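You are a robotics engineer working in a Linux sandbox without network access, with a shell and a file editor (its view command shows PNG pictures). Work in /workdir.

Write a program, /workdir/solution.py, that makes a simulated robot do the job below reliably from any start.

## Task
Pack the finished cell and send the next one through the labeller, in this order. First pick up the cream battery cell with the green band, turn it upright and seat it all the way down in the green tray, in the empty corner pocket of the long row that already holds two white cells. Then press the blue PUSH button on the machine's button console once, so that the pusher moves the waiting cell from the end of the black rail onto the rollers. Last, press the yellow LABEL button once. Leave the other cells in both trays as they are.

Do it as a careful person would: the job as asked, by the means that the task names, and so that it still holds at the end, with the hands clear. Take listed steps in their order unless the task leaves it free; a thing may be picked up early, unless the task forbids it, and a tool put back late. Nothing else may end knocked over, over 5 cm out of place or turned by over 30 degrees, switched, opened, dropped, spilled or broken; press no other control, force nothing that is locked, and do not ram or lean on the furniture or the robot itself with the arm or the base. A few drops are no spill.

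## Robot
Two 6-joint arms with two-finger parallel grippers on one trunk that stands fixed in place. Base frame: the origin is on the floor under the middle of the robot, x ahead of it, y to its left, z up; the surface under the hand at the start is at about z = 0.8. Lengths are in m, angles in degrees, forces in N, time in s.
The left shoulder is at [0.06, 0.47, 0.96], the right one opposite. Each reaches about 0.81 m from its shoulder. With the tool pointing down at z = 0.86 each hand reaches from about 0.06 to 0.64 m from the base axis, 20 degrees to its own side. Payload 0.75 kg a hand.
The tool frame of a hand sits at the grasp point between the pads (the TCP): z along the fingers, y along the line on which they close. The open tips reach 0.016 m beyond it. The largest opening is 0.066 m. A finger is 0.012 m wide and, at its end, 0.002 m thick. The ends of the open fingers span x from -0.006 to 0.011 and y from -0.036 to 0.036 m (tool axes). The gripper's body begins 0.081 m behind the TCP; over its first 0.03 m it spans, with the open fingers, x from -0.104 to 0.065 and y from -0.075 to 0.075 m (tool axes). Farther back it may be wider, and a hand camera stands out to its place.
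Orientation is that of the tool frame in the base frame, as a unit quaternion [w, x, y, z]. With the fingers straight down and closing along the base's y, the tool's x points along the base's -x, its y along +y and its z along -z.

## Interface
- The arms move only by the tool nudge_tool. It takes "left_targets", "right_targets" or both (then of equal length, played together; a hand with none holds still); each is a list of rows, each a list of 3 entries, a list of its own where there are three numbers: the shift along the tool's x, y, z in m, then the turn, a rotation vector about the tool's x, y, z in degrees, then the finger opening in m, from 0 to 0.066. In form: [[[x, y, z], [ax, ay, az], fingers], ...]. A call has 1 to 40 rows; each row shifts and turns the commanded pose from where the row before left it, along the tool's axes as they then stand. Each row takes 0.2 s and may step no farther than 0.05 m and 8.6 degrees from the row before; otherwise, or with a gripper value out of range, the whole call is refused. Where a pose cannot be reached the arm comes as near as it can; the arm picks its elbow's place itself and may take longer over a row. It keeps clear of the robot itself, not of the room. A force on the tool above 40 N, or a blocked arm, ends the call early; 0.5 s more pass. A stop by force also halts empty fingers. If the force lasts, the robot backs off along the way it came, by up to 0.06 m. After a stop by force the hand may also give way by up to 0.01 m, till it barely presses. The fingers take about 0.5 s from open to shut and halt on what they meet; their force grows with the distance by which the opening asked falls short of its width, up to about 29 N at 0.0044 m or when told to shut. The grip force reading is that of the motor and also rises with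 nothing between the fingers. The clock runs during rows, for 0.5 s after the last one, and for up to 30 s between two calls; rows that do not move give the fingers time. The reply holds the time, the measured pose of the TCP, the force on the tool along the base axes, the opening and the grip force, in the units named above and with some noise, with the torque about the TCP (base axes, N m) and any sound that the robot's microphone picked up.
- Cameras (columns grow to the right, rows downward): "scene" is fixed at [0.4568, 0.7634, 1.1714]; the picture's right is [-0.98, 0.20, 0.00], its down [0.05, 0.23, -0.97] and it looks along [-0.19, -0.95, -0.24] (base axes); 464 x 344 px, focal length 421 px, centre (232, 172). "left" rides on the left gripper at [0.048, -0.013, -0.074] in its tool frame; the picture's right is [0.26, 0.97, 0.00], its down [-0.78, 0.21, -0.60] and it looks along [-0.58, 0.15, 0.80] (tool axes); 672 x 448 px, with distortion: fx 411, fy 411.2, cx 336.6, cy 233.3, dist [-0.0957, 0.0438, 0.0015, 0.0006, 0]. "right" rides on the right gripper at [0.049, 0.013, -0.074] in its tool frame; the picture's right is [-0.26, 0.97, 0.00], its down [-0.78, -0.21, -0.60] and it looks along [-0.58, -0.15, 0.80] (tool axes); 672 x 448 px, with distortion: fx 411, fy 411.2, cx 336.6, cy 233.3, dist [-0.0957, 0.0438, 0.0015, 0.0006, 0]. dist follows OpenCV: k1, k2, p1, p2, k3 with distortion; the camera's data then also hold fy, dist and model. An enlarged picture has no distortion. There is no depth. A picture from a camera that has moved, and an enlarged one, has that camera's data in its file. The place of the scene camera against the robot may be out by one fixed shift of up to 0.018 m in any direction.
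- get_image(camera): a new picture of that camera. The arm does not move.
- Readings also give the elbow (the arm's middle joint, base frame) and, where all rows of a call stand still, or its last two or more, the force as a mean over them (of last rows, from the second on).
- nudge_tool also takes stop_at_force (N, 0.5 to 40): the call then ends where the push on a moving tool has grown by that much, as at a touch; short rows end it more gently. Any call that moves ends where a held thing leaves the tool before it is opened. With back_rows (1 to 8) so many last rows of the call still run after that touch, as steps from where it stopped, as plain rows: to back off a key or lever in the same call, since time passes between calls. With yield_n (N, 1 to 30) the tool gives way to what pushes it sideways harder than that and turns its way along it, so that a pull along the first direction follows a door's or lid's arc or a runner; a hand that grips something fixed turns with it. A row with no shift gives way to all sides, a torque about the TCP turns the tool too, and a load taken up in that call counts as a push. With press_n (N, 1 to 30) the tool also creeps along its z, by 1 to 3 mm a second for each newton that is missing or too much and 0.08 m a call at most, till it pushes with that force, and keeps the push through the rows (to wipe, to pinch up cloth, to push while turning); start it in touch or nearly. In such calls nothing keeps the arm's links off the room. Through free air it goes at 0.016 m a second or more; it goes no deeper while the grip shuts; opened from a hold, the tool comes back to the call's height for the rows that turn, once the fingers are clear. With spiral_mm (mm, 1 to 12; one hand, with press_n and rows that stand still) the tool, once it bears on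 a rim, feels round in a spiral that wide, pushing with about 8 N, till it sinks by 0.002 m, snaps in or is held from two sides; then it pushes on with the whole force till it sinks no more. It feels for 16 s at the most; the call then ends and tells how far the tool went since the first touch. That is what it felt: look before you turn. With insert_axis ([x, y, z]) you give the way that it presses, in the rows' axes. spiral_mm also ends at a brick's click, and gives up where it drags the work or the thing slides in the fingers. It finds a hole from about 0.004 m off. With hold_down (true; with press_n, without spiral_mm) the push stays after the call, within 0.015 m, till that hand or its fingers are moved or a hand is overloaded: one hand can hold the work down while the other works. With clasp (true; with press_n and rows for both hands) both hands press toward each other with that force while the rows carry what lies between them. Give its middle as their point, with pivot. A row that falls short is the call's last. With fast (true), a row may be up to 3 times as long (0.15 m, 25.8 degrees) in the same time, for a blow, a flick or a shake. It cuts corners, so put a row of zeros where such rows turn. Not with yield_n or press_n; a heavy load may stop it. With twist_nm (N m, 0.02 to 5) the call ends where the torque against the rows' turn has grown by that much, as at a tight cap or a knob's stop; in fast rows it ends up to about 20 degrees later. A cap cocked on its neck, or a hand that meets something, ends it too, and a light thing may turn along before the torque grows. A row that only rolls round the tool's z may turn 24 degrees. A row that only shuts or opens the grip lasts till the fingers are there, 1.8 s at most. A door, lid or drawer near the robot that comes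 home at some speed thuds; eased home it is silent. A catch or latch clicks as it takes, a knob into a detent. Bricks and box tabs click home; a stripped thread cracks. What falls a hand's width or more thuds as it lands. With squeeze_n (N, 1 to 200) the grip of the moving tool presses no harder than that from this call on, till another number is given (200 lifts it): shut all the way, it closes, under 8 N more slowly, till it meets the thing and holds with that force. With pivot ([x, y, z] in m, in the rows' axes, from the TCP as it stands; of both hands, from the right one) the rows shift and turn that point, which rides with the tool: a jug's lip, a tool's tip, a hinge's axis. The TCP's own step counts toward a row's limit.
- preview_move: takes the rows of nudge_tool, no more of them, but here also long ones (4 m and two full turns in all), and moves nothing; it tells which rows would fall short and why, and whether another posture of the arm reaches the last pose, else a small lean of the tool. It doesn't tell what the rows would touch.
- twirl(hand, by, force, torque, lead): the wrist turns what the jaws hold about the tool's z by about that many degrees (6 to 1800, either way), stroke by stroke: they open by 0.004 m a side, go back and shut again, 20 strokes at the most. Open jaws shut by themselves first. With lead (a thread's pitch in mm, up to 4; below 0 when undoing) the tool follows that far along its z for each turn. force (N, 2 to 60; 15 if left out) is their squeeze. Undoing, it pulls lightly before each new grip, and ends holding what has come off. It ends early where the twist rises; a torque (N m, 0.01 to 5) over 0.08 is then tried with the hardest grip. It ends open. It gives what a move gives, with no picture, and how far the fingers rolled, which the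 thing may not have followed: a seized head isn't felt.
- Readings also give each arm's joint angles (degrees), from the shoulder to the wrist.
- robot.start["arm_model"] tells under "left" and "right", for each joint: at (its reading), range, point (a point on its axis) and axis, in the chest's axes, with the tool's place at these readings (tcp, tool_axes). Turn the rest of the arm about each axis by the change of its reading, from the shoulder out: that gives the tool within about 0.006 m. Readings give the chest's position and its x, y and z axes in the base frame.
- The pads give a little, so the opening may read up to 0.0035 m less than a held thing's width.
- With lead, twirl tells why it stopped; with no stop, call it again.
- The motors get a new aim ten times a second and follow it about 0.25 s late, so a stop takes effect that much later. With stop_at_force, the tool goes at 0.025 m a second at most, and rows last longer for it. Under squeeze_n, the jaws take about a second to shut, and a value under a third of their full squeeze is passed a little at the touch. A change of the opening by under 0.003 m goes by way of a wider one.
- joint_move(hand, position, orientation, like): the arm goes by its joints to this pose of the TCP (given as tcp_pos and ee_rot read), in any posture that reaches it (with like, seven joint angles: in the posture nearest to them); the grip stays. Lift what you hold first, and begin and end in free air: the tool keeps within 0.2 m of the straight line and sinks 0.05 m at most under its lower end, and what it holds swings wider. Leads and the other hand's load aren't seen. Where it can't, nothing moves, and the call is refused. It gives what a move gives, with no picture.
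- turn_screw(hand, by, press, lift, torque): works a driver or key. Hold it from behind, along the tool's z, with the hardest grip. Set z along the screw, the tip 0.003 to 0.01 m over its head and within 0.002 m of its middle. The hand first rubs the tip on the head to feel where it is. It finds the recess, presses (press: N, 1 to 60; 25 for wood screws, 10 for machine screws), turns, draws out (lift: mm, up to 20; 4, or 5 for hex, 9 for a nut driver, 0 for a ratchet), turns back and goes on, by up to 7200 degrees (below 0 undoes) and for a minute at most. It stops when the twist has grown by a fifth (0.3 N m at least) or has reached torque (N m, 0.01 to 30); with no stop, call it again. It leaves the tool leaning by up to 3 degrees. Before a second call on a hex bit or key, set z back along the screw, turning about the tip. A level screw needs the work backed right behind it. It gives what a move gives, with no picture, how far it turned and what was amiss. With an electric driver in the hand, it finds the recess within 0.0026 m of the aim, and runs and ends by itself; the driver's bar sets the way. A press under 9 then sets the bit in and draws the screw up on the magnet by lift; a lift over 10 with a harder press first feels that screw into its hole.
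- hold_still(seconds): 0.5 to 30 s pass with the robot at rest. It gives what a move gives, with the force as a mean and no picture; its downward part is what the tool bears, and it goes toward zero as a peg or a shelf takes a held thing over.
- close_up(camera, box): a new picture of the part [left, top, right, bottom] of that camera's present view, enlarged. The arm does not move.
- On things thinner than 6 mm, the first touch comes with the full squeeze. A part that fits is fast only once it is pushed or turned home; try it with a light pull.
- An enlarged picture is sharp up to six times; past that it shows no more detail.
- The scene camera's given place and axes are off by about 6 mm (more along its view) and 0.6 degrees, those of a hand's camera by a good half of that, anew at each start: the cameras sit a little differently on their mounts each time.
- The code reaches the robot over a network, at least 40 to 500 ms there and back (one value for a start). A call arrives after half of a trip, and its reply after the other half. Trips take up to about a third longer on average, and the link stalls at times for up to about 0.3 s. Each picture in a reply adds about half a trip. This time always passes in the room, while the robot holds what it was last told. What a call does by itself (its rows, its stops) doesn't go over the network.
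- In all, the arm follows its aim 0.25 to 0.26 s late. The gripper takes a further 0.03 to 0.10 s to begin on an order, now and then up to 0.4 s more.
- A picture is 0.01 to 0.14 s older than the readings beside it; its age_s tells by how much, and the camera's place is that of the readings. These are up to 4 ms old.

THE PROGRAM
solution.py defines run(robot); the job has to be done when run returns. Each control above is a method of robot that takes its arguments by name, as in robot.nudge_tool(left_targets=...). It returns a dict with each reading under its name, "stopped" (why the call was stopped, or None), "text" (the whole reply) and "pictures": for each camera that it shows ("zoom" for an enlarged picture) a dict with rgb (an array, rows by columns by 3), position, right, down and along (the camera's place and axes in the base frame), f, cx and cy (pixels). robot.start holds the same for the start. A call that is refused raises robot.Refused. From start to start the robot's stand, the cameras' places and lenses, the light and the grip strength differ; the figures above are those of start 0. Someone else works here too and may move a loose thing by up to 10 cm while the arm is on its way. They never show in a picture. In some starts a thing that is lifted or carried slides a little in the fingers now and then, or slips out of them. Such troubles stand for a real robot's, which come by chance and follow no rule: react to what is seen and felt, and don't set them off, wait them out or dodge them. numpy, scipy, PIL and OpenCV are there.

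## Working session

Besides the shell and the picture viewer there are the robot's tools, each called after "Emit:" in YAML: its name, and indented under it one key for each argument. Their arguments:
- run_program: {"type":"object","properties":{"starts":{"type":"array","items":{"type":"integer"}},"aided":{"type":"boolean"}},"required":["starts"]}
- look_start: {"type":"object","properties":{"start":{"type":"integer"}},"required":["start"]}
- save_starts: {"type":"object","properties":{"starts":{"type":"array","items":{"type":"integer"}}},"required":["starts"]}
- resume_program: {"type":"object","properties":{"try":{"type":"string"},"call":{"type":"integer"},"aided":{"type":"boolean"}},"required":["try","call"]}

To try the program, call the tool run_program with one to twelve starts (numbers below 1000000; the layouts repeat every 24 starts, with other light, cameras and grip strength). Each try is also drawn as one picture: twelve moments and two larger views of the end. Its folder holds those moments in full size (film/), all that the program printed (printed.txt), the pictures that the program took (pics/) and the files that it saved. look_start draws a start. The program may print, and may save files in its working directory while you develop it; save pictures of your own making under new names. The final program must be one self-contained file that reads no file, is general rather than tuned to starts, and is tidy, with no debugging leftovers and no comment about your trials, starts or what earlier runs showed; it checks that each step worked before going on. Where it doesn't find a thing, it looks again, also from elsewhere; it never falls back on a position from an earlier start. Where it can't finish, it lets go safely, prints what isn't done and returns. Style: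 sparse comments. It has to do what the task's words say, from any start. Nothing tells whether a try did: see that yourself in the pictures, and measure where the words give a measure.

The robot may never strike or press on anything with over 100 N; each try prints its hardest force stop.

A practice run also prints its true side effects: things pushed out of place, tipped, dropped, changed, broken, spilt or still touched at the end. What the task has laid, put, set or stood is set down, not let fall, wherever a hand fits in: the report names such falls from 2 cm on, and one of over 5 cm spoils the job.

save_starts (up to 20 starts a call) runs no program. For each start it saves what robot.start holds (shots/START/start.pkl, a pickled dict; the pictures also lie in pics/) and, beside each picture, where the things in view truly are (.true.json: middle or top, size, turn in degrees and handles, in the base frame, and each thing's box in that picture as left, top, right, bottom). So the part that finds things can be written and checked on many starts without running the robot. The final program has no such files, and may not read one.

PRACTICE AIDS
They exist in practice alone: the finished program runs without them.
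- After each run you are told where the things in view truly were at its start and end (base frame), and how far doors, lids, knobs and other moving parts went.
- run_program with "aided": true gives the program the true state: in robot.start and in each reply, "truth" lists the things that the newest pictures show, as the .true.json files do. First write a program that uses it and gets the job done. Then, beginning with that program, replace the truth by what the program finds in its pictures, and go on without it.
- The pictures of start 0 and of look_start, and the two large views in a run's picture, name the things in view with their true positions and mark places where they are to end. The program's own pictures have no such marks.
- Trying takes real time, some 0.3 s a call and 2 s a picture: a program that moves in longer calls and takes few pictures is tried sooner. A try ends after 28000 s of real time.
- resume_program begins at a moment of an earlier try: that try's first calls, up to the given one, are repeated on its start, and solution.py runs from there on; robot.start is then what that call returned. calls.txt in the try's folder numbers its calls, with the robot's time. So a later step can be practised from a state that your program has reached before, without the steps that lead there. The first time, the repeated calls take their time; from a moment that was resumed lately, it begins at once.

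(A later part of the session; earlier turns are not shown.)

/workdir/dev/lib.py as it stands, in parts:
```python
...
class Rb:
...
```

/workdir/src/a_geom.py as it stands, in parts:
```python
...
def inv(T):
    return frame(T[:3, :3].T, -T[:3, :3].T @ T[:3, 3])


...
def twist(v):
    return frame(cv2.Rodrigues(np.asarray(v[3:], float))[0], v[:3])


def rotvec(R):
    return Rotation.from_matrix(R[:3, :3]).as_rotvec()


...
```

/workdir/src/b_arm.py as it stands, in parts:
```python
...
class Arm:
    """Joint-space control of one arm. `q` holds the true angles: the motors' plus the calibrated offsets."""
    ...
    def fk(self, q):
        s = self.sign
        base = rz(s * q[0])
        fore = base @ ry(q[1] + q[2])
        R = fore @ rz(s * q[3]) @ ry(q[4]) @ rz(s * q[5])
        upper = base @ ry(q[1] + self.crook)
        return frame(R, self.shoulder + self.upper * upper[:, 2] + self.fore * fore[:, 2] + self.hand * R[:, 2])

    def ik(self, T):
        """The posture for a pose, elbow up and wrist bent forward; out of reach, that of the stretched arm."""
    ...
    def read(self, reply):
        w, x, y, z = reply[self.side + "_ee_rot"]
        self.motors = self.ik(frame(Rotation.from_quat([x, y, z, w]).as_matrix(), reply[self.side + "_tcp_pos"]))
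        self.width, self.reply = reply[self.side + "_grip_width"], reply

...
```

```bash
cd /workdir && cat src/j_job.py; cat dev/spy.py dev/trace.py dev/lib.py
```

```text
# ---------------------------------------------------------------- the job

SURVEY = [(40, 18, 0.32), (180, -45, 0.25), (80, 18, 0.28), (-90, -50, 0.25)]  # the right arm's azimuth, tilt, distance
SEARCH = [(40, 10, 0.3), (180, -35, 0.3), (60, 30, 0.3), (-90, -35, 0.3), (0, 20, 0.3), (130, -10, 0.25)]
SWEEP = [np.array([x, y, TABLE]) for x in (0.35, 0.48) for y in (0.08, -0.08, 0.24, -0.24, 0.4, -0.4)]


class Job:
    def __init__(self, robot):
        self.robot = robot
        self.arms = [Arm(robot, "left"), Arm(robot, "right")]
        self.calibration = Calibration(self.arms)
        self.tray = self.console = self.cell = self.held = self.pocket = None
        self.filled = np.zeros(len(POCKETS), bool)
        self.seated = False

    def room(self):
        room = Room(self.tray, self.filled, self.console)
        if self.seated:
            room.add(self.cell, (-CELL_R, -CELL_R, 0), (CELL_R, CELL_R, CELL_L))
        return room

    def go(self, arm, goal):
        """Take an empty hand to a posture, with the other one parked. False if there is no clear way."""
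        for other in self.arms:
            if other is not arm:
                self.park(other)
        room = self.room()
        path = room.route(arm, arm.q, goal, arm.grip)
        if path is None:
            legs = room.route(arm, arm.q, PARK, arm.grip), room.route(arm, PARK, goal, arm.grip)
            path = legs[0] + legs[1] if all(legs) else None
        if path:
            arm.follow(path, speed=0.6)
        return bool(path)

    def park(self, arm):
        if abs(arm.q - PARK).max() > 10:
            path = self.room().route(arm, arm.q, PARK, arm.grip)
            if path is None:
                raise Failed(f"the {arm.side} arm has no clear way back")
            arm.follow(path, speed=0.6, free=False)

    def look_from(self, arm, target, azimuth, tilt, distance):
        """A picture of the target, or None if the arm cannot get there. Notes the console in passing."""
        pose = camera_at(arm, target, arm.sign * azimuth, tilt, distance)
        if self.room().comfort(arm, [pose], OPEN) < 0.3 or not self.go(arm, arm.ik(pose)):
            return None
        view = arm.look()
        if self.console is None:
            self.note_console(view)
        return view

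    def look_around(self, spots, each=2):
        """Pictures of these spots and then of the whole bench, from several sides."""
        for spot in list(spots) + SWEEP:
            arms = sorted(self.arms, key=lambda arm: np.linalg.norm(arm.pose[:3, 3] - spot))
            views = (self.look_from(arm, spot, *how) for arm in arms for how in SEARCH)
            yield from itertools.islice(filter(None, views), each)

    def note_console(self, view):
        if buttons := find_buttons(view):
            blue, yellow = buttons
            self.console = frame(rz(heading(blue - yellow) - 90), blue)
        return bool(buttons)

    def note_cell(self, view):
        cell = find_resting_cell(view, self.tray)
        if cell is not None:
            self.cell = cell
        return cell is not None

    def survey(self):
        """Find the tray and the console, and calibrate both arms on the tray."""
        start = [View(pic) for pic in self.robot.start["pictures"].values()]
        patches = [view.on_plane(blob, TABLE + TRAY_TOP) for view in start for blob in blobs(greenness(view)[1], 300)[:2]]
        hints = [np.median(p, 0) for p in patches if 0.02 < p.std(0).max() < 0.07]
        for arm in self.arms:
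            self.park(arm)
        pictures, sightings = {arm: [] for arm in self.arms}, {arm: [] for arm in self.arms}
        for spot, arm in itertools.product(hints + SWEEP, self.arms):
            if len(sightings[arm]) >= 2 and arm in self.calibration.fingers:
                continue
            for how in SURVEY:
                view = self.look_from(arm, spot if self.tray is None else self.tray[:3, 3], *how)
                if view is None:
                    continue
                pictures[arm].append(view)
                if len(pictures[arm]) > 1 and (fingers := find_fingers(pictures[arm], arm.mount)):
                    self.calibration.fingers[arm] = fingers
                if (seen := find_tray(view, self.filled)) is not None:
                    sightings[arm].append((view, self.calibration.add_tray(arm, view, seen)))
                    self.tray = self.calibration.tray
        if not all(sightings.values()):
            raise Failed("the green tray was not found")
        self.filled = filled_pockets(sum(sightings.values(), []))
        self.pocket = goal_pocket(self.filled)
        views = [arm.placed(view) for arm in self.arms for view in pictures[arm]]
        if not any(map(self.note_console, itertools.chain(views, self.look_around([])))):
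            raise Failed("the console was not found")
        any(map(self.note_cell, views + start))

    def find_tray_again(self, view):
        """Follow the tray to where this picture shows it."""
        seen = confirm_tray(view, self.tray, self.filled)
        if seen is None and (seen := find_tray(view, self.filled)) is not None:
            seen = max((seen, seen @ frame(rz(180))), key=lambda T: (view.pose @ T)[:3, 0] @ self.tray[:3, 0])
        if seen is not None:
            now = view.pose @ seen
            rim = apply(now, self.pocket)
            self.tray = frame(rz(heading(now[:, 0])), rim) @ frame(pos=-self.pocket)
        return seen is not None

    def find_cell(self):
        for view in self.look_around([] if self.cell is None else [middle(self.cell)], each=3):
            self.find_tray_again(view)
            if self.note_cell(view):
                return
        raise Failed("the cream cell was not found")

    def pick(self, arm, held, azimuth):
        """Close in on the cell, looking at each step. False if it is no longer where it was."""
        grasp = as_resting(self.cell, azimuth) @ inv(held)
        if not self.go(arm, arm.ik(backed_off(grasp))):
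            raise Failed("there is no clear way to the cell")
        for share, leeway in ((0.35, 0.015), (0, 0.008), (0, 0.006)):
            found = self.note_cell(arm.look())
            before, grasp = grasp, as_resting(self.cell, azimuth) @ inv(held)
            if not found or np.linalg.norm((grasp - before)[:3, 3]) > leeway or angle(grasp[:3, 1], before[:3, 1]) > 12:
                arm.line(backed_off(before), speed=0.2)
                return False
            if share or np.linalg.norm((grasp - arm.pose)[:3, 3]) > 0.005:
                arm.line(backed_off(grasp, share), speed=0.15)
            arm.settle(backed_off(grasp, share)[:3, 3], within=0.0012)
        arm.set_grip(0.03)
        arm.set_grip(0.0)
        self.held = held
        self.check_grip(arm)
        arm.line(shifted(arm.pose, (0.015 + max(self.tray[2, 3] - lowest(self.cell), 0) * self.in_tray()) * UP), speed=0.15)
        self.check_grip(arm)
        return True

    def in_tray(self):
        return bool((abs(apply(inv(self.tray), middle(self.cell))[:2]) < TRAY_HALF).all())

    def check_grip(self, arm):
        if abs(arm.width - 2 * CELL_R) > 0.005:
            raise Stopped("the cell is not between the fingers")

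    def gauge(self, arm):
        """Measure how the cell sits in the fingers; the picture is returned."""
        self.check_grip(arm)
        view = arm.look()
        held = find_held_cell(view, arm.mount)
        if held is not None:
            self.held = held
        return view

    def let_go(self, arm):
        self.cell, self.held = arm.pose @ self.held, None
        arm.set_grip(RELEASE)
        arm.line(backed_off(arm.pose), speed=0.15)
        arm.set_grip(OPEN)

    def sink(self, arm, onto, most):
        """Lower the held cell's foot over a spot until it bears on something or has gone far enough; its height."""
        foot = self.held[:3, 3]
        while True:
            before = apply(arm.pose, foot)
            arm.nudge(np.r_[onto[:2] - before[:2], -0.005], foot, speed=0.05, free=False)
            height = apply(arm.pose, foot)[2]
            if before[2] - height < 0.0015 or height < onto[2] - most:
                return height

    def lay_down(self, arm, holds):
        laying = best_laying(self.room(), arm, arm.pose, self.held, holds)
        if laying is None:
            raise Failed("there is no free place to lay the cell")
        _, place, path = laying
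        arm.follow(path)
        self.check_grip(arm)
        arm.line(shifted(place, 0.002 * UP) @ inv(self.held), speed=0.1)
        self.sink(arm, place[:3, 3], 0.004)
        self.let_go(arm)

    def bring(self, arm):
        """Hold the cell upright over the pocket, as one picture shows both. False if this grasp will not do."""
        azimuth = None
        for _ in range(6):
            rim = apply(self.tray, self.pocket)
            if azimuth is None:
                azimuth = best_seating(self.room(), arm, self.held, self.tray, self.pocket)[1]
            if azimuth is None:
                return False
            goal = frame(rz(azimuth), rim + 0.014 * UP) @ inv(self.held)
            if row_size(arm.pose, goal) < 0.6:
                arm.line(goal, speed=0.15)
            elif path := self.room().carry(arm, arm.pose, goal, self.held):
                arm.follow(path)
            else:
                return False
            if not self.find_tray_again(self.gauge(arm)):
                self.back_away(arm)
            cell = arm.pose @ self.held
            off = np.linalg.norm(cell[:3, 3] - apply(self.tray, self.pocket) - 0.014 * UP)
            if off < 0.005 and angle(cell[:3, 2], UP) < 2:
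                return True
            if off > 0.015 or angle(cell[:3, 2], UP) > 5:
                azimuth = None
        return False

    def back_away(self, arm):
        """Look for the tray from farther off, with the cell in the hand."""
        start = arm.pose
        for shift in ((0.04, 0, -0.04), (0.07, 0.05, -0.06), (0.07, -0.05, -0.06), (0.12, 0, -0.08)):
            pose = start @ frame(pos=shift)
            if self.room().comfort(arm, [pose], 2 * CELL_R) > 0:
                arm.line(pose, speed=0.3)
                if self.find_tray_again(self.gauge(arm)):
                    return
        raise Failed("the green tray is no longer to be seen")

    def seat(self, arm):
        """Put the held cell into its pocket and let go. False if it would not go in."""
        for aside in [np.zeros(3)] * 3 + list(0.0012 * ring(5)):
            if not self.bring(arm):
                return False
            rim = apply(self.tray, self.pocket)
            arm.settle(rim + aside + 0.003 * UP, self.held[:3, 3], within=0.0007)
            if self.sink(arm, rim + aside, 0.005) < rim[2] - 0.004:
                cell = arm.pose @ self.held
                arm.line(frame(rz(heading(cell[:, 0])), rim - POCKET_DEPTH * UP) @ inv(self.held), speed=0.08, free=False)
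                self.sink(arm, rim, POCKET_DEPTH + 0.012)
                self.find_tray_again(self.gauge(arm))
                if apply(arm.pose, self.held[:3, 3])[2] < self.tray[2, 3] - POCKET_DEPTH + 0.004:
                    self.let_go(arm)
                    return True
            arm.line(shifted(arm.pose, (rim[2] + 0.014 - apply(arm.pose, self.held[:3, 3])[2]) * UP), speed=0.1)
        return False

    def is_seated(self):
        foot = as_resting(self.cell, 0)[:3, 3] - apply(self.tray, self.pocket - POCKET_DEPTH * UP)
        return self.cell[2, 2] > 0.98 and np.linalg.norm(foot) < 0.007

    def recover(self, arm):
        """After a stop: keep what is still held, else open and rise."""
        if self.held is not None and abs(arm.width - 2 * CELL_R) > 0.005:
            self.cell, self.held = arm.pose @ self.held, None
        if self.held is None:
            arm.set_grip(OPEN)
        arm.line(shifted(arm.pose, 0.03 * UP), speed=0.2, free=False)

    def pack(self):
        arm, fresh = None, self.cell is not None
        for _ in range(12):
            try:
                holds = seating_holds(self.room(), self.arms, self.tray, self.pocket)
                if not holds:
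                    raise Failed("the pocket is out of reach")
                if self.held is None:
                    if not fresh:
                        self.find_cell()
                    fresh = False
                    if self.is_seated():
                        self.seated = True
                        return
                    plan = best_grasp(self.room(), self.cell, holds)
                    _, arm, held, azimuth = plan or self.turning_grasp()
                    if not self.pick(arm, held, azimuth):
                        continue
                    if plan is None:
                        self.lay_down(arm, holds)
                        continue
                self.gauge(arm)
                if not self.seat(arm):
                    self.lay_down(arm, holds)
            except Stopped:
                for each in self.arms:
                    if each is arm or abs(each.q - PARK).max() > 10:
                        self.recover(each)
        raise Failed("the cell would not go into its pocket")

    def turning_grasp(self):
        """Any grasp from above, for a cell that has to be laid elsewhere first."""
        holds = [(-0.01 * abs(lean) - 0.002 * flip, arm, hold(lean, CELL_L / 2, flip))
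                 for arm in self.arms for lean in (0, 15, -15, 30, -30, 45, -45) for flip in (0, 180)]
        plan = best_grasp(self.room(), self.cell, holds)
        if plan is None:
            raise Failed("the cell lies where no hand can take it")
        return plan

    def buttons(self):
        return apply(self.console, [[0, 0, 0], [0, -BUTTON_PITCH, 0]])

    def press(self, which):
        arm, R = best_pressing(self.room(), self.arms, self.buttons())
        if not self.go(arm, arm.ik(backed_off(pressing_pose(R, self.buttons()[which])))):
            raise Failed("there is no clear way to the buttons")
        self.note_console(arm.look())
        self.robot.get_image(camera="scene")
        arm.set_grip(0.0)
        ready = pressing_pose(R, self.buttons()[which] + 0.008 * UP)
        arm.line(ready, speed=0.15)
        arm.settle(ready[:3, 3])
        for _ in range(4):
            arm.nudge(-0.005 * UP, speed=0.05, free=False)
        arm.nudge(-0.012 * UP, speed=0.05, free=False)
        arm.look()
        arm.line(ready, speed=0.15, free=False)
        arm.line(backed_off(ready), speed=0.2)
        arm.set_grip(OPEN)
        for _ in range(3):
            arm.look()
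            self.robot.get_image(camera="scene")
            self.robot.hold_still(seconds=2)


def run(robot):
    job = Job(robot)
    job.survey()
    job.pack()
    job.press(0)
    job.press(1)
    for arm in job.arms:
        job.park(arm)

# ---- development wrapper: logs every reply
import pickle as _pk
class Spy:
    def __init__(s,robot):
        s._r=robot; s.start=robot.start; s.Refused=robot.Refused; s.log=[('start',{},robot.start)]; s.truth={}; s.t=0; s._see(robot.start)
    def _see(s,r):
        s.t=r.get('time_s',s.t)
        for x in r.get('truth') or []:
            s.truth[x['name']]=x
    def __getattr__(s,n):
        def f(**kw):
            r=getattr(s._r,n)(**kw); s.log.append((n,kw,r)); s._see(r); return r
        return f
    def save(s): _pk.dump(s.log,open('log.pkl','wb'))

import time as _time, traceback as _tb
_run=run
def _mm(v): return np.round(1000*np.asarray(v),1)
def _wrap(cls,name,post=None):
    f=getattr(cls,name)
    def g(self,*a,**k):
        try: r=f(self,*a,**k)
        except Exception as e:
            if not getattr(e,'told',0): _out('EXC',name,repr(e)); e.told=1
            raise
        _out(name,r if isinstance(r,(bool,float,np.bool_)) else '',*(post(self,a,r) if post else ()))
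        return r
    setattr(cls,name,g)
_lines=[]
def _out(*a):
    _lines.append('%d t%.0f '%(len(_spy.log)-1,_spy.t)+' '.join(str(x) for x in a))
def _true(n='labelled cell'):
    c=_spy.truth.get(n); return (c.get('centre'),c.get('yaw'),c.get('tilt')) if c else ''
def _foot(j,arm): return 'foot-rim',_mm(apply(arm.pose,j.held[:3,3])-apply(j.tray,j.pocket)),'tilt',np.degrees((arm.pose@j.held)[:2,2]).round(1),_true()
def run(robot):
    global _spy
    np.set_printoptions(precision=1,suppress=True,linewidth=200)
    _spy=Spy(robot)
    _wrap(Job,'survey',lambda j,a,r:([x.offsets.round(1) for x in j.arms],'n',len(j.calibration.sightings),len(j.calibration.places),'cost',round(j.calibration.cost,1),'tray',_mm(j.tray[:3,3]),'con',_mm(j.console[:3,3]),round(heading(j.console[:,0]),1)))
    _wrap(Job,'note_cell',lambda j,a,r:(_mm(middle(j.cell)),round(heading(-j.cell[:,2])),round(j.cell[2,2],2),_true()) if r else ())
    _wrap(Job,'pick',lambda j,a,r:(a[0].side,a[0].q.round(),a[0].width,_true()))
    _wrap(Job,'gauge',lambda j,a,r:(_mm(j.held[:3,3]),np.degrees(j.held[:2,2]).round(1)))
    _wrap(Job,'bring',lambda j,a,r:(a[0].q.round(),*_foot(j,a[0])))
    _wrap(Job,'sink',lambda j,a,r:_foot(j,a[0]))
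    for n in ('seat','lay_down','recover','back_away','find_cell','pack','press','turning_grasp'): _wrap(Job,n)
    _wrap(Job,'find_tray_again',lambda j,a,r:(_mm(j.tray[:3,3]),))
    _wrap(Job,'note_console',lambda j,a,r:(_mm(j.console[:3,3]),) if r else ())
    _wrap(Arm,'nudge',lambda A,a,r:(_mm(a[0]),'->',_mm(A.pose[:3,3]),A.reply[A.side+'_force']))
    t0=_time.process_time()
    try: _run(_spy)
    except Exception: print(_tb.format_exc()[-900:])
    finally:
        _spy.save(); open('trace.txt','w').write('\n'.join(_lines)+'\n'); print('cpu %.0f'%(_time.process_time()-t0))
import sys,pickle,time,glob
sys.path.insert(0,'/workdir/dev')
import kin0
for _f in sorted(glob.glob('/workdir/src/[a-z]_*.py')): exec(compile(open(_f).read(),_f,'exec'))
np.set_printoptions(precision=2,suppress=True,linewidth=200)
class Rb:
    def __init__(s,start): s.start=start
def calibrated(run):
    """views of a Spy log, with poses in the true base frame, and the truth at that time"""
    log=pickle.load(open(run+'/log.pkl','rb')); rb=Rb(log[0][2])
    arms={h:Arm(rb,h) for h in ('left','right')}; cal=Calibration(list(arms.values()))
    V=[]; truth={x['name']:x for x in log[0][2].get('truth',[])}; t0=dict(truth); width={'left':.066,'right':.066}
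    for i,(n,kw,r) in enumerate(log):
        for x in r.get('truth') or []: truth[x['name']]=x
        for h in width: width[h]=r.get(h+'_grip_width',width[h])
        if n=='get_image' and kw['camera']!='scene':
            a=arms[kw['camera']]; v=View(r['pictures'][a.side]); v.arm=a; v.i=i; v.truth=dict(truth); v.width=width[a.side]; v.raw=r['pictures'][a.side]['rgb']
            v.motors=a.ik(v.pose@inv(a.given_mount)); V.append(v)
    for a in arms.values():
        vs=[v for v in V if v.arm is a and v.width>0.064][:4]
        for v in vs:
            T=find_tray(v,np.zeros(8,bool))
            if T is not None and v.i<30: v.seen=cal.add_tray(a,v,T)
        if len(vs)>1: cal.add_fingers(a,find_fingers(vs,a.mount))
    W=np.eye(4)
    if 'green finished tray' in t0:
        c=cal.tray if cal.tray[0,0]>0 else cal.tray@frame(rz(180))
        W=frame(np.eye(3),np.r_[t0['green finished tray']['centre'][:2],.826])@inv(c)
    for v in V:
        v.tool=W@v.arm.fk(v.motors+v.arm.offsets); v.pose=v.tool@v.arm.mount
    calibrated.cal=cal; calibrated.W=W
    return V
```

```bash
cd /workdir && sed -i 's/^LABEL_FOOT, BAND_LOW, BAND_HIGH = .*/LABEL_FOOT, BAND_LOW, BAND_HIGH = 0.0047, 0.0548, 0.0621/; s/^LABEL_R, CAP_RING, CAP_HEIGHT = .*/LABEL_R, CAP_RING, CAP_HEIGHT = 0.0109, 0.00758, 0.070/' src/f_cell.py && ls runs | tail -8 && cat dev/t_j.py dev/t_plan.py dev/t_inhand.py dev/t_btn.py && cat runs/012_start0/trace.txt | cut -c1-200 && nproc
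```

```text
009_start4
009_start8
010_start0
010_start4
011_start0
012_start0
012_start1
012_start2
exec(open('/workdir/dev/lib.py').read())
np.set_printoptions(precision=2,suppress=True,linewidth=200,floatmode='fixed',sign=' ')
log=pickle.load(open(sys.argv[1]+'/log.pkl','rb')); arms={h:Arm(Rb(log[0][2]),h) for h in ('left','right')}
cmd={h:a.fk(a.motors) for h,a in arms.items()}
def jac(a,q):
    T=a.fk(q); return np.array([np.r_[(a.fk(q+d*.01)-T)[:3,3],rotvec(a.fk(q+d*.01)@inv(T))]/np.radians(.01) for d in np.eye(6)]).T
for i,(n,kw,r) in enumerate(log):
    if n!='nudge_tool': continue
    h='left' if 'left_targets' in kw else 'right'; a=arms[h]; q0=a.motors.copy(); c0=a.ik(cmd[h])
    for row in kw[h+'_targets']: cmd[h]=cmd[h]@twist(np.r_[row[0],np.radians(row[1])])
    a.read(r); c=a.ik(cmd[h])
    if r['stopped']: cmd[h]=a.fk(a.motors)
    if int(sys.argv[2])<=i<=int(sys.argv[3]):
        tau=jac(a,a.motors).T@np.r_[r[h+'_force'],r[h+'_wrist_torque']]
        print(i,len(kw[h+'_targets']),'dc',(c-c0)[:3],'dq',a.motors-q0,'c-q',(c-a.motors)[:3],'tau',tau)
exec(open('/workdir/dev/lib.py').read())
st=pickle.load(open('/workdir/shots/0/start.pkl','rb')); arms=[Arm(Rb(st),h) for h in ('left','right')]
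filled=np.array([1,1,0,0,1,0,0,0],bool); pk=goal_pocket(filled)
for dy in (0,-.05,-.1):
    tray=frame(pos=(.39,.01+dy,.826)); con=frame(pos=(.517,.031+dy,.861)); room=Room(tray,filled,con)
    t=time.time(); holds=seating_holds(room,arms,tray,pk); print([(round(m,2),a.side) for m,a,h in holds],time.time()-t)
    cell=lying(np.array([.38,.195+dy,.8105]),90); m,arm,held,az=best_grasp(room,cell,holds); G=cell@inv(held)
    c,az=best_seating(room,arm,held,tray,pk); goal=frame(rz(az),apply(tray,pk)+.014*UP)@inv(held)
    print(m,arm.side,arm.ik(G),c,az,arm.ik(goal))
    t=time.time(); p=room.carry(arm,shifted(G,.015*UP),goal,held); print(time.time()-t,np.array([lowest(arm.fk(q)@held)-.8 for q in p])[::2]*1000)
    t=time.time(); arm,R=best_pressing(room,arms,apply(con,[[0,0,0],[0,-.04,0]])); print(arm.side,heading(R[:,2]),angle(R[:,2],-UP),arm.ik(pressing_pose(R,con[:3,3])),time.time()-t)
    for r in (Room(None,filled,None),room):
        print([[round(r.comfort(a,[camera_at(a,tray[:3,3],a.sign*az,ti,d)],OPEN),1) for az,ti,d in SURVEY] for a in arms])
exec(open('/workdir/dev/lib.py').read())
for run in sys.argv[1:]:
    V=calibrated(run); cal=calibrated.cal
    S=[(v,v.seen) for v in V if hasattr(v,'seen')]
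    filled=filled_pockets(S); print(filled*1,[(filled_pockets([s])==filled).all() for s in S],[stray_green(v,s,filled) for v,s in S])
    tray=calibrated.W@cal.tray; pk=goal_pocket(filled); print(apply(tray,pk))
    for v in V:
        c=v.truth['labelled cell']
        if v.width<0.03 and c['tilt']<10:
            held=find_held_cell(v,v.arm.mount); seen,sup=fit_tray(v,tray,0.003)
            foot=apply(v.tool,held[:3,3]); p=apply(v.pose@seen,pk)
            tp=np.array(v.truth['green finished tray pocket two']['top'])+[0,0,.023]
            print(v.i,'sup',sup,'stray %.3f'%stray_green(v,seen,filled),'seen-cal',1000*(p-apply(tray,pk)),'mid-pk',1000*(apply(v.tool,middle(held))-p),'true',1000*(c['centre']-tp),'axis',np.degrees((v.tool@held)[:2,2]),
              'shifted',[round(stray_green(v,seen@frame(pos=d),filled),2) for d in ((.038,0,0),(-.038,0,0),(0,.038,0),(0,-.038,0))])
exec(open('/workdir/dev/lib.py').read())
for run in sys.argv[1:]:
    for v in calibrated(run):
        f=find_buttons(v)
        if f is not None: print(run,v.i,v.arm.side,(f[0]-v.truth['blue push button']['centre'])*1000,(f[1]-v.truth['yellow label button']['centre'])*1000)
4 t12 note_console True [498.3   7.8 861. ]
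21 t90 note_console True [515.6  36.9 861. ]
21 t90 note_cell True [372.6 199.6 809.8] 91 0.02 ([0.38, 0.195, 0.811], 0.0, 90)
21 t90 survey  [array([ 0.3,  0.5, -0.4, -3.6,  3.4,  1.8]), array([ 2.1,  0.6, -0.2, -3.9, -1.1, -2. ])] n 8 1 cost 32.7 tray [385.1  14.9 826. ] con [515.6  36.9 861. ] -0.9
24 t106 note_cell True [373.4 196.7 810.2] 91 0.01 ([0.38, 0.195, 0.811], 0.0, 90)
26 t112 nudge  [ 1.3  1.2 -0.9] -> [374.3 168.7 838.8] [-13.8, 15.9, 0.6]
27 t113 nudge  [-0.5  1.   0.9] -> [374.7 169.1 840.1] [9.6, -13.3, -5.3]
28 t113 note_cell True [373.2 198.7 809.2] 91 -0.01 ([0.38, 0.195, 0.811], 0.0, 90)
30 t118 nudge  [ 1.3 -0.4 -1.6] -> [372.5 180.  817.7] [-3.9, 3.5, 3.8]
31 t120 nudge  [ 1.  -1.3  0.4] -> [374.5 177.9 816.7] [-13.3, 16.5, 1.9]
32 t122 nudge  [-0.9  0.8  1.5] -> [374.7 177.6 817.5] [7.4, -7.2, -8.6]
33 t123 nudge  [-1.1  1.1  0.7] -> [374.7 177.7 819.6] [13.0, -16.6, -6.0]
34 t124 nudge  [-1.1  1.1 -1.4] -> [371.7 180.1 816.5] [-3.3, 4.1, 3.0]
35 t126 nudge  [ 1.9 -1.4  1.6] -> [373.1 180.5 820. ] [1.4, -2.3, -7.5]
36 t128 nudge  [ 0.4 -1.8 -1.8] -> [374.2 178.7 819.9] [-12.4, 17.1, 2.2]
37 t128 note_cell True [373.3 198.4 808.6] 91 -0.01 ([0.38, 0.195, 0.811], 0.0, 90)
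38 t130 nudge  [-1.6  0.3 -1.8] -> [373.7 178.9 817.6] [0.0, 1.1, 3.3]
41 t137 pick True left [ 52.  44.  74. -20.  91. 148.] 0.0202 ([0.381, 0.193, 0.824], 1.0, 90)
42 t137 gauge  [-45.2   1.4  42. ] [47.5 -0.8]
45 t151 gauge  [-40.6   0.3  37.6] [46.9 -0.6]
45 t151 find_tray_again True [386.6  12.5 825.8]
47 t154 gauge  [-40.6   0.4  37.6] [46.9 -0.6]
47 t154 find_tray_again True [386.7  12.6 826.1]
47 t154 bring True [ 44.  17. 121. 114.  23.  48.] foot-rim [-2.4  1.9 10.1] tilt [ 0.6 -0.3] ([0.369, 0.068, 0.869], 51.0, 1)
48 t158 nudge  [ 2.4 -1.9 -7.1] -> [365.   76.9 882.4] [-8.8, 10.6, 2.9]
49 t159 nudge  [ 0.4 -1.4  1.6] -> [365.5  75.6 883.2] [0.4, 2.5, -8.4]
50 t162 nudge  [-0.5  0.  -5. ] -> [365.2  74.2 882.7] [-9.8, 6.7, 6.4]
50 t162 sink 0.8276974725653662 foot-rim [ 0.4 -1.3  1.6] tilt [ 0.6 -0.9] ([0.374, 0.063, 0.861], 51.0, 1)
53 t167 gauge  [-40.7   0.3  37.6] [46.9 -0.5]
53 t167 find_tray_again True [387.6  11.9 826.1]
53 t167 bring True [ 44.  16. 120. 114.  23.  48.] foot-rim [ 1.9 -1.8 17.4] tilt [-0.6  0.2] ([0.375, 0.064, 0.876], 52.0, 1)
54 t170 nudge  [ -1.9   1.8 -14.4] -> [365.3  75.6 882.9] [-9.2, 11.1, 1.3]
55 t172 nudge  [ 1.6 -0.5  1.3] -> [367.1  74.7 883.7] [-7.6, 6.9, 4.7]
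56 t173 nudge  [-0.4  0.8  0.5] -> [365.1  76.1 881.8] [8.5, -7.9, -9.0]
57 t175 nudge  [ 1.7 -1.   2.4] -> [366.   75.4 883.8] [-2.1, 0.8, -7.5]
58 t176 nudge  [ 1.  -0.2  0.3] -> [367.5  75.  884.3] [-8.6, 8.1, 1.1]
59 t178 nudge  [-0.8  0.3 -0.1] -> [367.9  75.3 885.2] [11.5, -10.4, -6.9]
60 t179 nudge  [-1.5  0.1 -1. ] -> [366.7  74.4 886. ] [11.4, -9.6, -5.5]
61 t181 nudge  [-0.3  1.2 -1.9] -> [364.7  75.1 883.3] [-0.7, -2.2, 4.0]
62 t184 nudge  [ 2.2  0.  -5. ] -> [366.4  75.1 878.9] [-9.3, 8.7, 4.2]
63 t186 nudge  [ 0.7 -0.4 -5. ] -> [367.4  75.9 874.6] [-8.7, 8.6, 4.0]
63 t186 sink 0.819511371676049 foot-rim [ 0.1  1.4 -6.6] tilt [ 1.5 -1.5] ([0.375, 0.065, 0.853], 52.0, 2)
65 t192 nudge  [-1.5 -0.3 -5. ] -> [367.9  75.2 859.3] [-7.8, 9.8, 7.1]
65 t192 sink 0.8044044391847888 foot-rim [  2.2  -0.7 -21.7] tilt [-0.2  0.1] ([0.376, 0.064, 0.838], 52.0, 0)
66 t192 gauge  [-41.1   1.5  37.3] [47.2 -1.5]
66 t192 find_tray_again True [389.9  10.3 826.1]
69 t201 seat True
72 t212 find_tray_again True [389.   13.3 827.4]
72 t212 note_cell True [372.3  68.4 837. ] 166 1.0 ([0.377, 0.064, 0.838], 52.0, 0)
72 t212 find_cell 
72 t212 pack 
74 t217 note_console False
78 t227 nudge  [-0. -0. -5.] -> [517.3  34.4 885.7] [-5.3, 5.7, 2.7]
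79 t230 nudge  [-0. -0. -5.] -> [518.1  33.1 884.9] [-2.3, 2.6, 4.8]
80 t232 nudge  [-0. -0. -5.] -> [518.6  32.6 884.3] [7.1, -5.8, 5.8]
81 t235 nudge  [-0. -0. -5.] -> [518.   33.5 882.3] [3.1, -2.6, 4.2]
82 t238 nudge  [ -0.  -0. -12.] -> [516.8  33.7 876.3] [-9.9, 11.0, 2.1]
95 t259 press 
97 t261 note_console False
101 t271 nudge  [-0. -0. -5.] -> [516.8  -5.8 883.5] [8.7, -9.8, 4.9]
102 t274 nudge  [-0. -0. -5.] -> [515.9  -4.7 879.7] [-6.1, 6.0, 4.3]
103 t276 nudge  [-0. -0. -5.] -> [515.4  -4.3 877.2] [-17.8, 18.0, 0.3]
104 t279 nudge  [-0. -0. -5.] -> [515.9  -4.8 877. ] [4.3, -5.3, 6.3]
105 t282 nudge  [ -0.  -0. -12.] -> [516.2  -5.1 873.8] [-8.1, 6.8, 5.0]
118 t303 press 
2
```

View /workdir/start0/pics/000_scene.png

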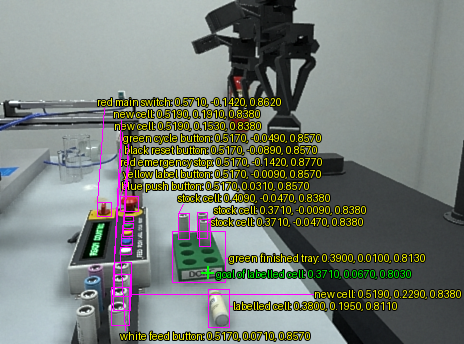

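```bash
cd /workdir && python3 dev/t_j.py runs/012_start0 76 108 | cut -c1-220; python3 dev/t_j.py runs/012_start2 60 130 | cut -c1-220 | tail -32; python3 - <<'E'
import pickle
log=pickle.load(open('/workdir/runs/012_start0/log.pkl','rb'))
for i in (82,105,106): print(log[i][2]['text'][:1500]); print(list(log[i][2].keys()))
print(log[0][2]['arm_model']['right'])
E
```

```text
76 4 dc [ 0.00  0.00  0.00] dq [-0.01  0.14 -0.24 -0.15 -0.21  0.04] c-q [ 0.23  0.20 -0.25] tau [ 0.44  0.74  3.57  0.17  2.80  0.06]
77 16 dc [-0.05  6.08 -0.48] dq [-0.07  5.92 -0.26 -0.65 -5.04  0.40] c-q [ 0.26  0.36 -0.48] tau [-0.76  2.72  6.95 -0.18  5.05  0.03]
78 8 dc [ 0.00  0.50 -0.22] dq [ 0.06  0.59 -0.49 -0.21 -0.41  0.15] c-q [ 0.19  0.27 -0.21] tau [-0.18 -0.75  1.27 -0.06  1.57 -0.04]
79 8 dc [-0.00  0.59 -0.49] dq [ 0.02  0.21 -0.15  0.02 -0.34 -0.03] c-q [ 0.17  0.65 -0.56] tau [-0.13 -2.39 -0.58 -0.00  0.61 -0.01]
80 8 dc [ 0.00  0.21 -0.15] dq [ 0.01  0.03  0.13 -0.01 -0.42  0.12] c-q [ 0.16  0.83 -0.83] tau [-0.49 -3.90 -4.00 -0.04 -1.72  0.01]
81 8 dc [ 0.00  0.03  0.12] dq [-0.01  0.12  0.05 -0.05  0.24 -0.09] c-q [ 0.17  0.73 -0.75] tau [-0.16 -2.62 -2.24  0.07 -0.75  0.03]
82 12 dc [ 0.00  0.92 -0.23] dq [ 0.00  0.41  0.29  0.23 -0.26 -0.08] c-q [ 0.17  1.25 -1.28] tau [-0.65 -0.12  2.91 -0.27  2.50 -0.03]
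84 7 dc [ 0.06 -4.56  1.83] dq [ 0.03 -1.32  0.92 -0.03  0.83 -0.27] c-q [ 0.19 -1.99 -0.37] tau [-0.30  3.44  0.10  0.01 -1.34  0.04]
85 14 dc [ 0.11 -6.19 -1.35] dq [-0.02 -6.19 -1.25  0.11  7.15 -0.34] c-q [ 0.33 -1.98 -0.46] tau [ 0.20  5.12  4.23  0.06  1.41  0.01]
86 4 dc [ 0.00  0.00  0.00] dq [ 0.04 -0.14  0.03 -0.24 -0.10  0.50] c-q [ 0.28 -1.84 -0.49] tau [-0.16  3.18  1.21 -0.08 -0.21 -0.00]
96 7 dc [  3.05  10.70 -13.80] dq [  2.98   7.61 -12.00  -1.39   4.49   3.13] c-q [ 0.35  1.25 -2.29] tau [-0.48  4.19  8.10 -0.08  5.98 -0.01]
99 4 dc [ 0.00  0.00  0.00] dq [ 0.07  0.39 -0.87 -0.24  0.59  0.03] c-q [ 0.28  0.86 -1.42] tau [-0.51  0.82  2.66 -0.05  2.21  0.05]
100 16 dc [-0.30  6.37 -1.55] dq [-0.03  6.68 -1.97 -0.34 -4.87  0.55] c-q [ 0.01  0.56 -0.99] tau [ 0.46  2.22  5.64  0.06  4.82 -0.04]
101 8 dc [-0.00  0.56 -0.10] dq [ 0.03  0.26  0.17 -0.22 -1.01  0.18] c-q [-0.02  0.86 -1.27] tau [ 0.28 -3.71 -4.14  0.05 -2.30 -0.03]
102 8 dc [ 0.00  0.26  0.17] dq [-0.03  0.31 -0.05  0.10  0.37 -0.13] c-q [ 0.01  0.81 -1.06] tau [ 0.19 -1.80  0.53  0.00  1.55 -0.00]
103 8 dc [ 0.00  0.31 -0.06] dq [-0.04  0.25 -0.10  0.19  0.18 -0.07] c-q [ 0.05  0.87 -1.01] tau [ 0.42  1.45  4.90  0.03  4.20 -0.03]
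104 8 dc [-0.00  0.25 -0.11] dq [-0.03  0.08 -0.07  0.08 -0.16 -0.05] c-q [ 0.07  1.05 -1.05] tau [ 0.33 -4.25 -3.42  0.04 -1.33 -0.02]
105 12 dc [-0.00  0.88 -0.41] dq [ 0.01  0.55 -0.51 -0.04  0.20  0.14] c-q [ 0.06  1.38 -0.95] tau [ 0.81 -2.39  0.36  0.14  1.52 -0.02]
107 8 dc [-0.07 -5.03  1.57] dq [ 0.02 -2.18  1.62  0.74  0.82  0.29] c-q [-0.03 -1.47 -1.00] tau [ 0.17  0.65 -3.61  0.02 -4.11  0.03]
108 14 dc [ 0.41 -5.99 -1.49] dq [ 0.23 -5.88 -1.34 -0.40  6.31 -0.64] c-q [ 0.15 -1.58 -1.15] tau [-0.56  3.43  0.68 -0.05 -1.07  0.09]
60 8 dc [ 0.00  0.47 -0.58] dq [-0.01  0.45 -0.35 -0.01  0.27 -0.10] c-q [ 0.15  0.79 -0.64] tau [ 0.01 -1.67  0.44  0.08  1.38  0.07]
61 8 dc [ 0.00  0.45 -0.36] dq [ 0.03  0.64 -0.57 -0.10  0.07  0.06] c-q [ 0.12  0.61 -0.43] tau [ 0.22  1.70  5.43  0.04  4.61  0.03]
62 8 dc [ 0.00  0.64 -0.58] dq [ 0.01  0.51 -0.59  0.05 -0.17 -0.00] c-q [ 0.11  0.74 -0.43] tau [-0.22 -3.27 -2.37  0.09 -0.58  0.05]
63 8 dc [ 0.00  0.51 -0.59] dq [-0.03  0.42 -0.74  0.05  0.44 -0.13] c-q [ 0.14  0.82 -0.28] tau [ 0.10 -0.58  2.87  0.05  3.36  0.01]
64 12 dc [ 0.00  1.25 -1.06] dq [ 0.24  1.57 -1.88 -0.11 -0.40  0.07] c-q [-0.11  0.50  0.55] tau [ 0.13 -3.06 -2.00  0.12 -0.61  0.00]
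66 9 dc [-0.36 -6.07  2.98] dq [ 0.03 -0.59  0.73  0.28 -0.56 -0.22] c-q [-0.49 -4.98  2.80] tau [ 0.96  3.83  6.12  0.13  4.19 -0.02]
time_s: 238.1
left_tcp_pos: [0.5196, 0.0226, 0.8845]
left_ee_rot: [0.219, 0.333, 0.91, -0.111]
left_force: [-9.9, 11.0, 2.1]
left_wrist_torque: [0.15, 0.01, 0.02]
left_grip_width: 0.0
left_grip_force: 21.2
left_joint angles: [43.8, 45.1, 0.0, 58.2, 2.0, 48.3, 2.6]
left_elbow: [0.244, 0.2939, 1.1291]
right_tcp_pos: [0.2168, -0.3338, 1.1374]
right_ee_rot: [-0.027, 0.023, 0.999, 0.026]
right_force: [0.5, 0.4, 0.3]
right_wrist_torque: [0.0, -0.01, -0.04]
right_grip_width: 0.0659
right_grip_force: 0.1
right_joint angles: [36.8, -26.2, 0.0, 100.5, 4.5, 106.4, 40.6]
right_elbow: [-0.0029, -0.5171, 1.255]
left joints allow a turn about the tool's z of: [170.0, -170.0]
chest position: [-0.0002, -0.0, 0.9599]
chest axes: [[1.0, 0.0, 0.0], [0.0, 1.0, 0.0], [0.0, 0.0, 1.0]]
['stopped', 'text', 'time_s', 'left_tcp_pos', 'left_ee_rot', 'left_force', 'left_wrist_torque', 'left_grip_width', 'left_grip_force', 'left_joint angles', 'left_elbow', 'right_tcp_pos', 'right_ee_rot', 'right_force', 'right_wrist_torque', 'right_grip_width', 'right_grip_force', 'right_joint angles', 'right_elbow', "left joints allow a turn about the tool's z of", 'chest position', 'chest axes', 'truth', 'pictures']
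time_s: 282.2
left_tcp_pos: [0.5178, -0.0173, 0.8818]
left_ee_rot: [0.216, 0.336, 0.91, -0.108]
left_force: [-8.1, 6.8, 5.0]
left_wrist_torque: [0.15, 0.04, 0.02]
left_grip_width: 0.0
left_grip_force: 22.7
left_joint angles: [46.8, 53.5, 0.0, 42.6, 0.0, 55.9, 6.1]
left_elbow: [0.249, 0.2678, 1.0899]
right_tcp_pos: [0.2168, -0.3339, 1.1375]
right_ee_rot: [-0.027, 0.022, 0.999, 0.026]
right_force: [0.3, 0.7, -0.1]
right_wrist_torque: [0.05, 0.02, 0.02]
right_grip_width: 0.0659
right_grip_force: 0.0
right_joint angles: [36.8, -26.3, 0.0, 100.5, 4.5, 106.4, 40.5]
right_elbow: [-0.004, -0.518, 1.255]
left joints allow a turn about the tool's z of: [180.0, -170.0]
chest position: [-0.0003, -0.0, 0.9599]
chest axes: [[1.0, 0.0, 0.0001], [0.0, 1.0, 0.0], [-0.0001, 0.0, 1.0]]
heard: click
['stopped', 'text', 'time_s', 'left_tcp_pos', 'left_ee_rot', 'left_force', 'left_wrist_torque', 'left_grip_width', 'left_grip_force', 'left_joint angles', 'left_elbow', 'right_tcp_pos', 'right_ee_rot', 'right_force', 'right_wrist_torque', 'right_grip_width', 'right_grip_force', 'right_joint angles', 'right_elbow', "left joints allow a turn about the tool's z of", 'chest position', 'chest axes', 'heard', 'truth', 'pictures']
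taken
['stopped', 'text', 'taken', 'truth', 'pictures']
{'at': [60.07, 13.92, 0.0, 66.69, 0.17, 100.04, 59.9], 'range': [[-175.0, 175.0], [-104.0, 70.0], [0.0, 0.0], [2.0, 178.0], [-175.0, 175.0], [-105.0, 126.0], [-175.0, 175.0]], 'point': [[0.06, -0.47, -0.0481], [0.06, -0.47, 0.0], [0.06, -0.47, 0.0], [0.1249, -0.3574, 0.2769], [0.2233, -0.1864, 0.3095], [0.2725, -0.1009, 0.3258], [0.2717, -0.1017, 0.2211]], 'axis': [[0.0, 0.0, 1.0], [-0.8666, 0.499, 0.0], [0.0, 0.0, 0.0], [-0.8666, 0.499, 0.0], [0.4923, 0.855, 0.1632], [-0.8668, 0.4986, 0.003], [-0.0082, -0.0083, -0.9999]], 'slides': [False, False, False, False, False, False, False], 'tcp': [0.271, -0.1025, 0.1261], 'tool_axes': [[-1.0, -0.0027, 0.0074], [-0.0027, 1.0, -0.0082], [-0.0074, -0.0083, -0.9999]]}
```

```bash
cd /workdir && cat dev/t_fric4.py; python3 - <<'E'
import sys
exec(open('/workdir/dev/lib.py').read())
def jac(a,q):
    T=a.fk(q); return np.array([np.r_[(a.fk(q+d*.01)-T)[:3,3],rotvec(a.fk(q+d*.01)@inv(T))]/np.radians(.01) for d in np.eye(6)]).T
D=[]
for run in ('012_start0','012_start1','012_start2'):
    log=pickle.load(open('runs/'+run+'/log.pkl','rb')); arms={h:Arm(Rb(log[0][2]),h) for h in ('left','right')}
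    cmd={h:a.fk(a.motors) for h,a in arms.items()}
    for i,(n,kw,r) in enumerate(log):
        if 'heard' in r: print(run,i,repr(r['heard']))
        if n=='nudge_tool':
            h='left' if 'left_targets' in kw else 'right'; a=arms[h]
            for row in kw[h+'_targets']: cmd[h]=cmd[h]@twist(np.r_[row[0],np.radians(row[1])])
            a.read(r); c=a.ik(cmd[h])
            if r['stopped']: break
            tau=jac(a,a.motors).T@np.r_[r[h+'_force'],r[h+'_wrist_torque']]
            D.append(np.r_[c-a.motors,tau,len(kw[h+'_targets']),r[h+'_force'],r[h+'_wrist_torque']])
D=np.array(D)
import matplotlib; matplotlib.use('Agg')
import matplotlib.pyplot as plt
fig,ax=plt.subplots(2,3,figsize=(12,7))
for j in range(6):
    ax.flat[j].scatter(D[:,j],D[:,6+j],c=D[:,12]==4,s=8); ax.flat[j].set_title('j%d'%(j+1))
plt.savefig('pics/kp.png',dpi=70)
E
```

```text
import sys,pickle
sys.path.insert(0,'/workdir/dev')
import kin0
for f in ('a_geom',): exec(open(f'/workdir/src/{f}.py').read())
np.set_printoptions(precision=2,suppress=True,linewidth=200,floatmode='fixed',sign=' ')
for run in sys.argv[1:]:
    log=pickle.load(open(run+'/log.pkl','rb')); out=pickle.load(open(run+'/fric.pkl','rb'))
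    cmd={h:frame(*kin0.pose(log[0][2],h)[::-1]) for h in ('left','right')}
    byt={}
    for i,(n,kw,r) in enumerate(log):
        if n!='nudge_tool': continue
        h='left' if 'left_targets' in kw else 'right'
        for row in kw[h+'_targets']: cmd[h]=cmd[h]@twist(np.r_[row[0],np.radians(row[1])])
        J=np.delete(r[h+'_joint angles'],2); qc=kin0.ik(h,cmd[h][:3,3],cmd[h][:3,:3])
        T=frame(*kin0.pose(r,h)[::-1])
        byt[r['time_s']]=(qc-J if qc is not None else J*np.nan,T,h,J)
    for k in range(0,len(out),18):
        o=out[k:k+18]; d=[byt[x[2]] for x in o]
        hi=np.nanmean([d[i][0] for i in (1,4,5,6,17)],0); lo=np.nanmean([d[i][0] for i in (9,12,13,14)],0)
        _,T,h,J=d[17]; sh=np.array([.06,.47 if h=='left' else -.47])
        w=T[:3,3]-.2*T[:3,2]; u=unit(w[:2]-sh)
        print(h[0],'rw %.2f rt %.2f'%((w[:2]-sh)@u,(T[:2,3]-sh)@u),'hi',hi,'lo',lo)
012_start0 105 'click'
012_start1 111 'click'
012_start1 137 'click'
012_start2 63 'click'
012_start2 64 'click, click, click'Traceback (most recent call last):
  File "<stdin>", line 19, in <module>
ModuleNotFoundError: No module named 'matplotlib'
```

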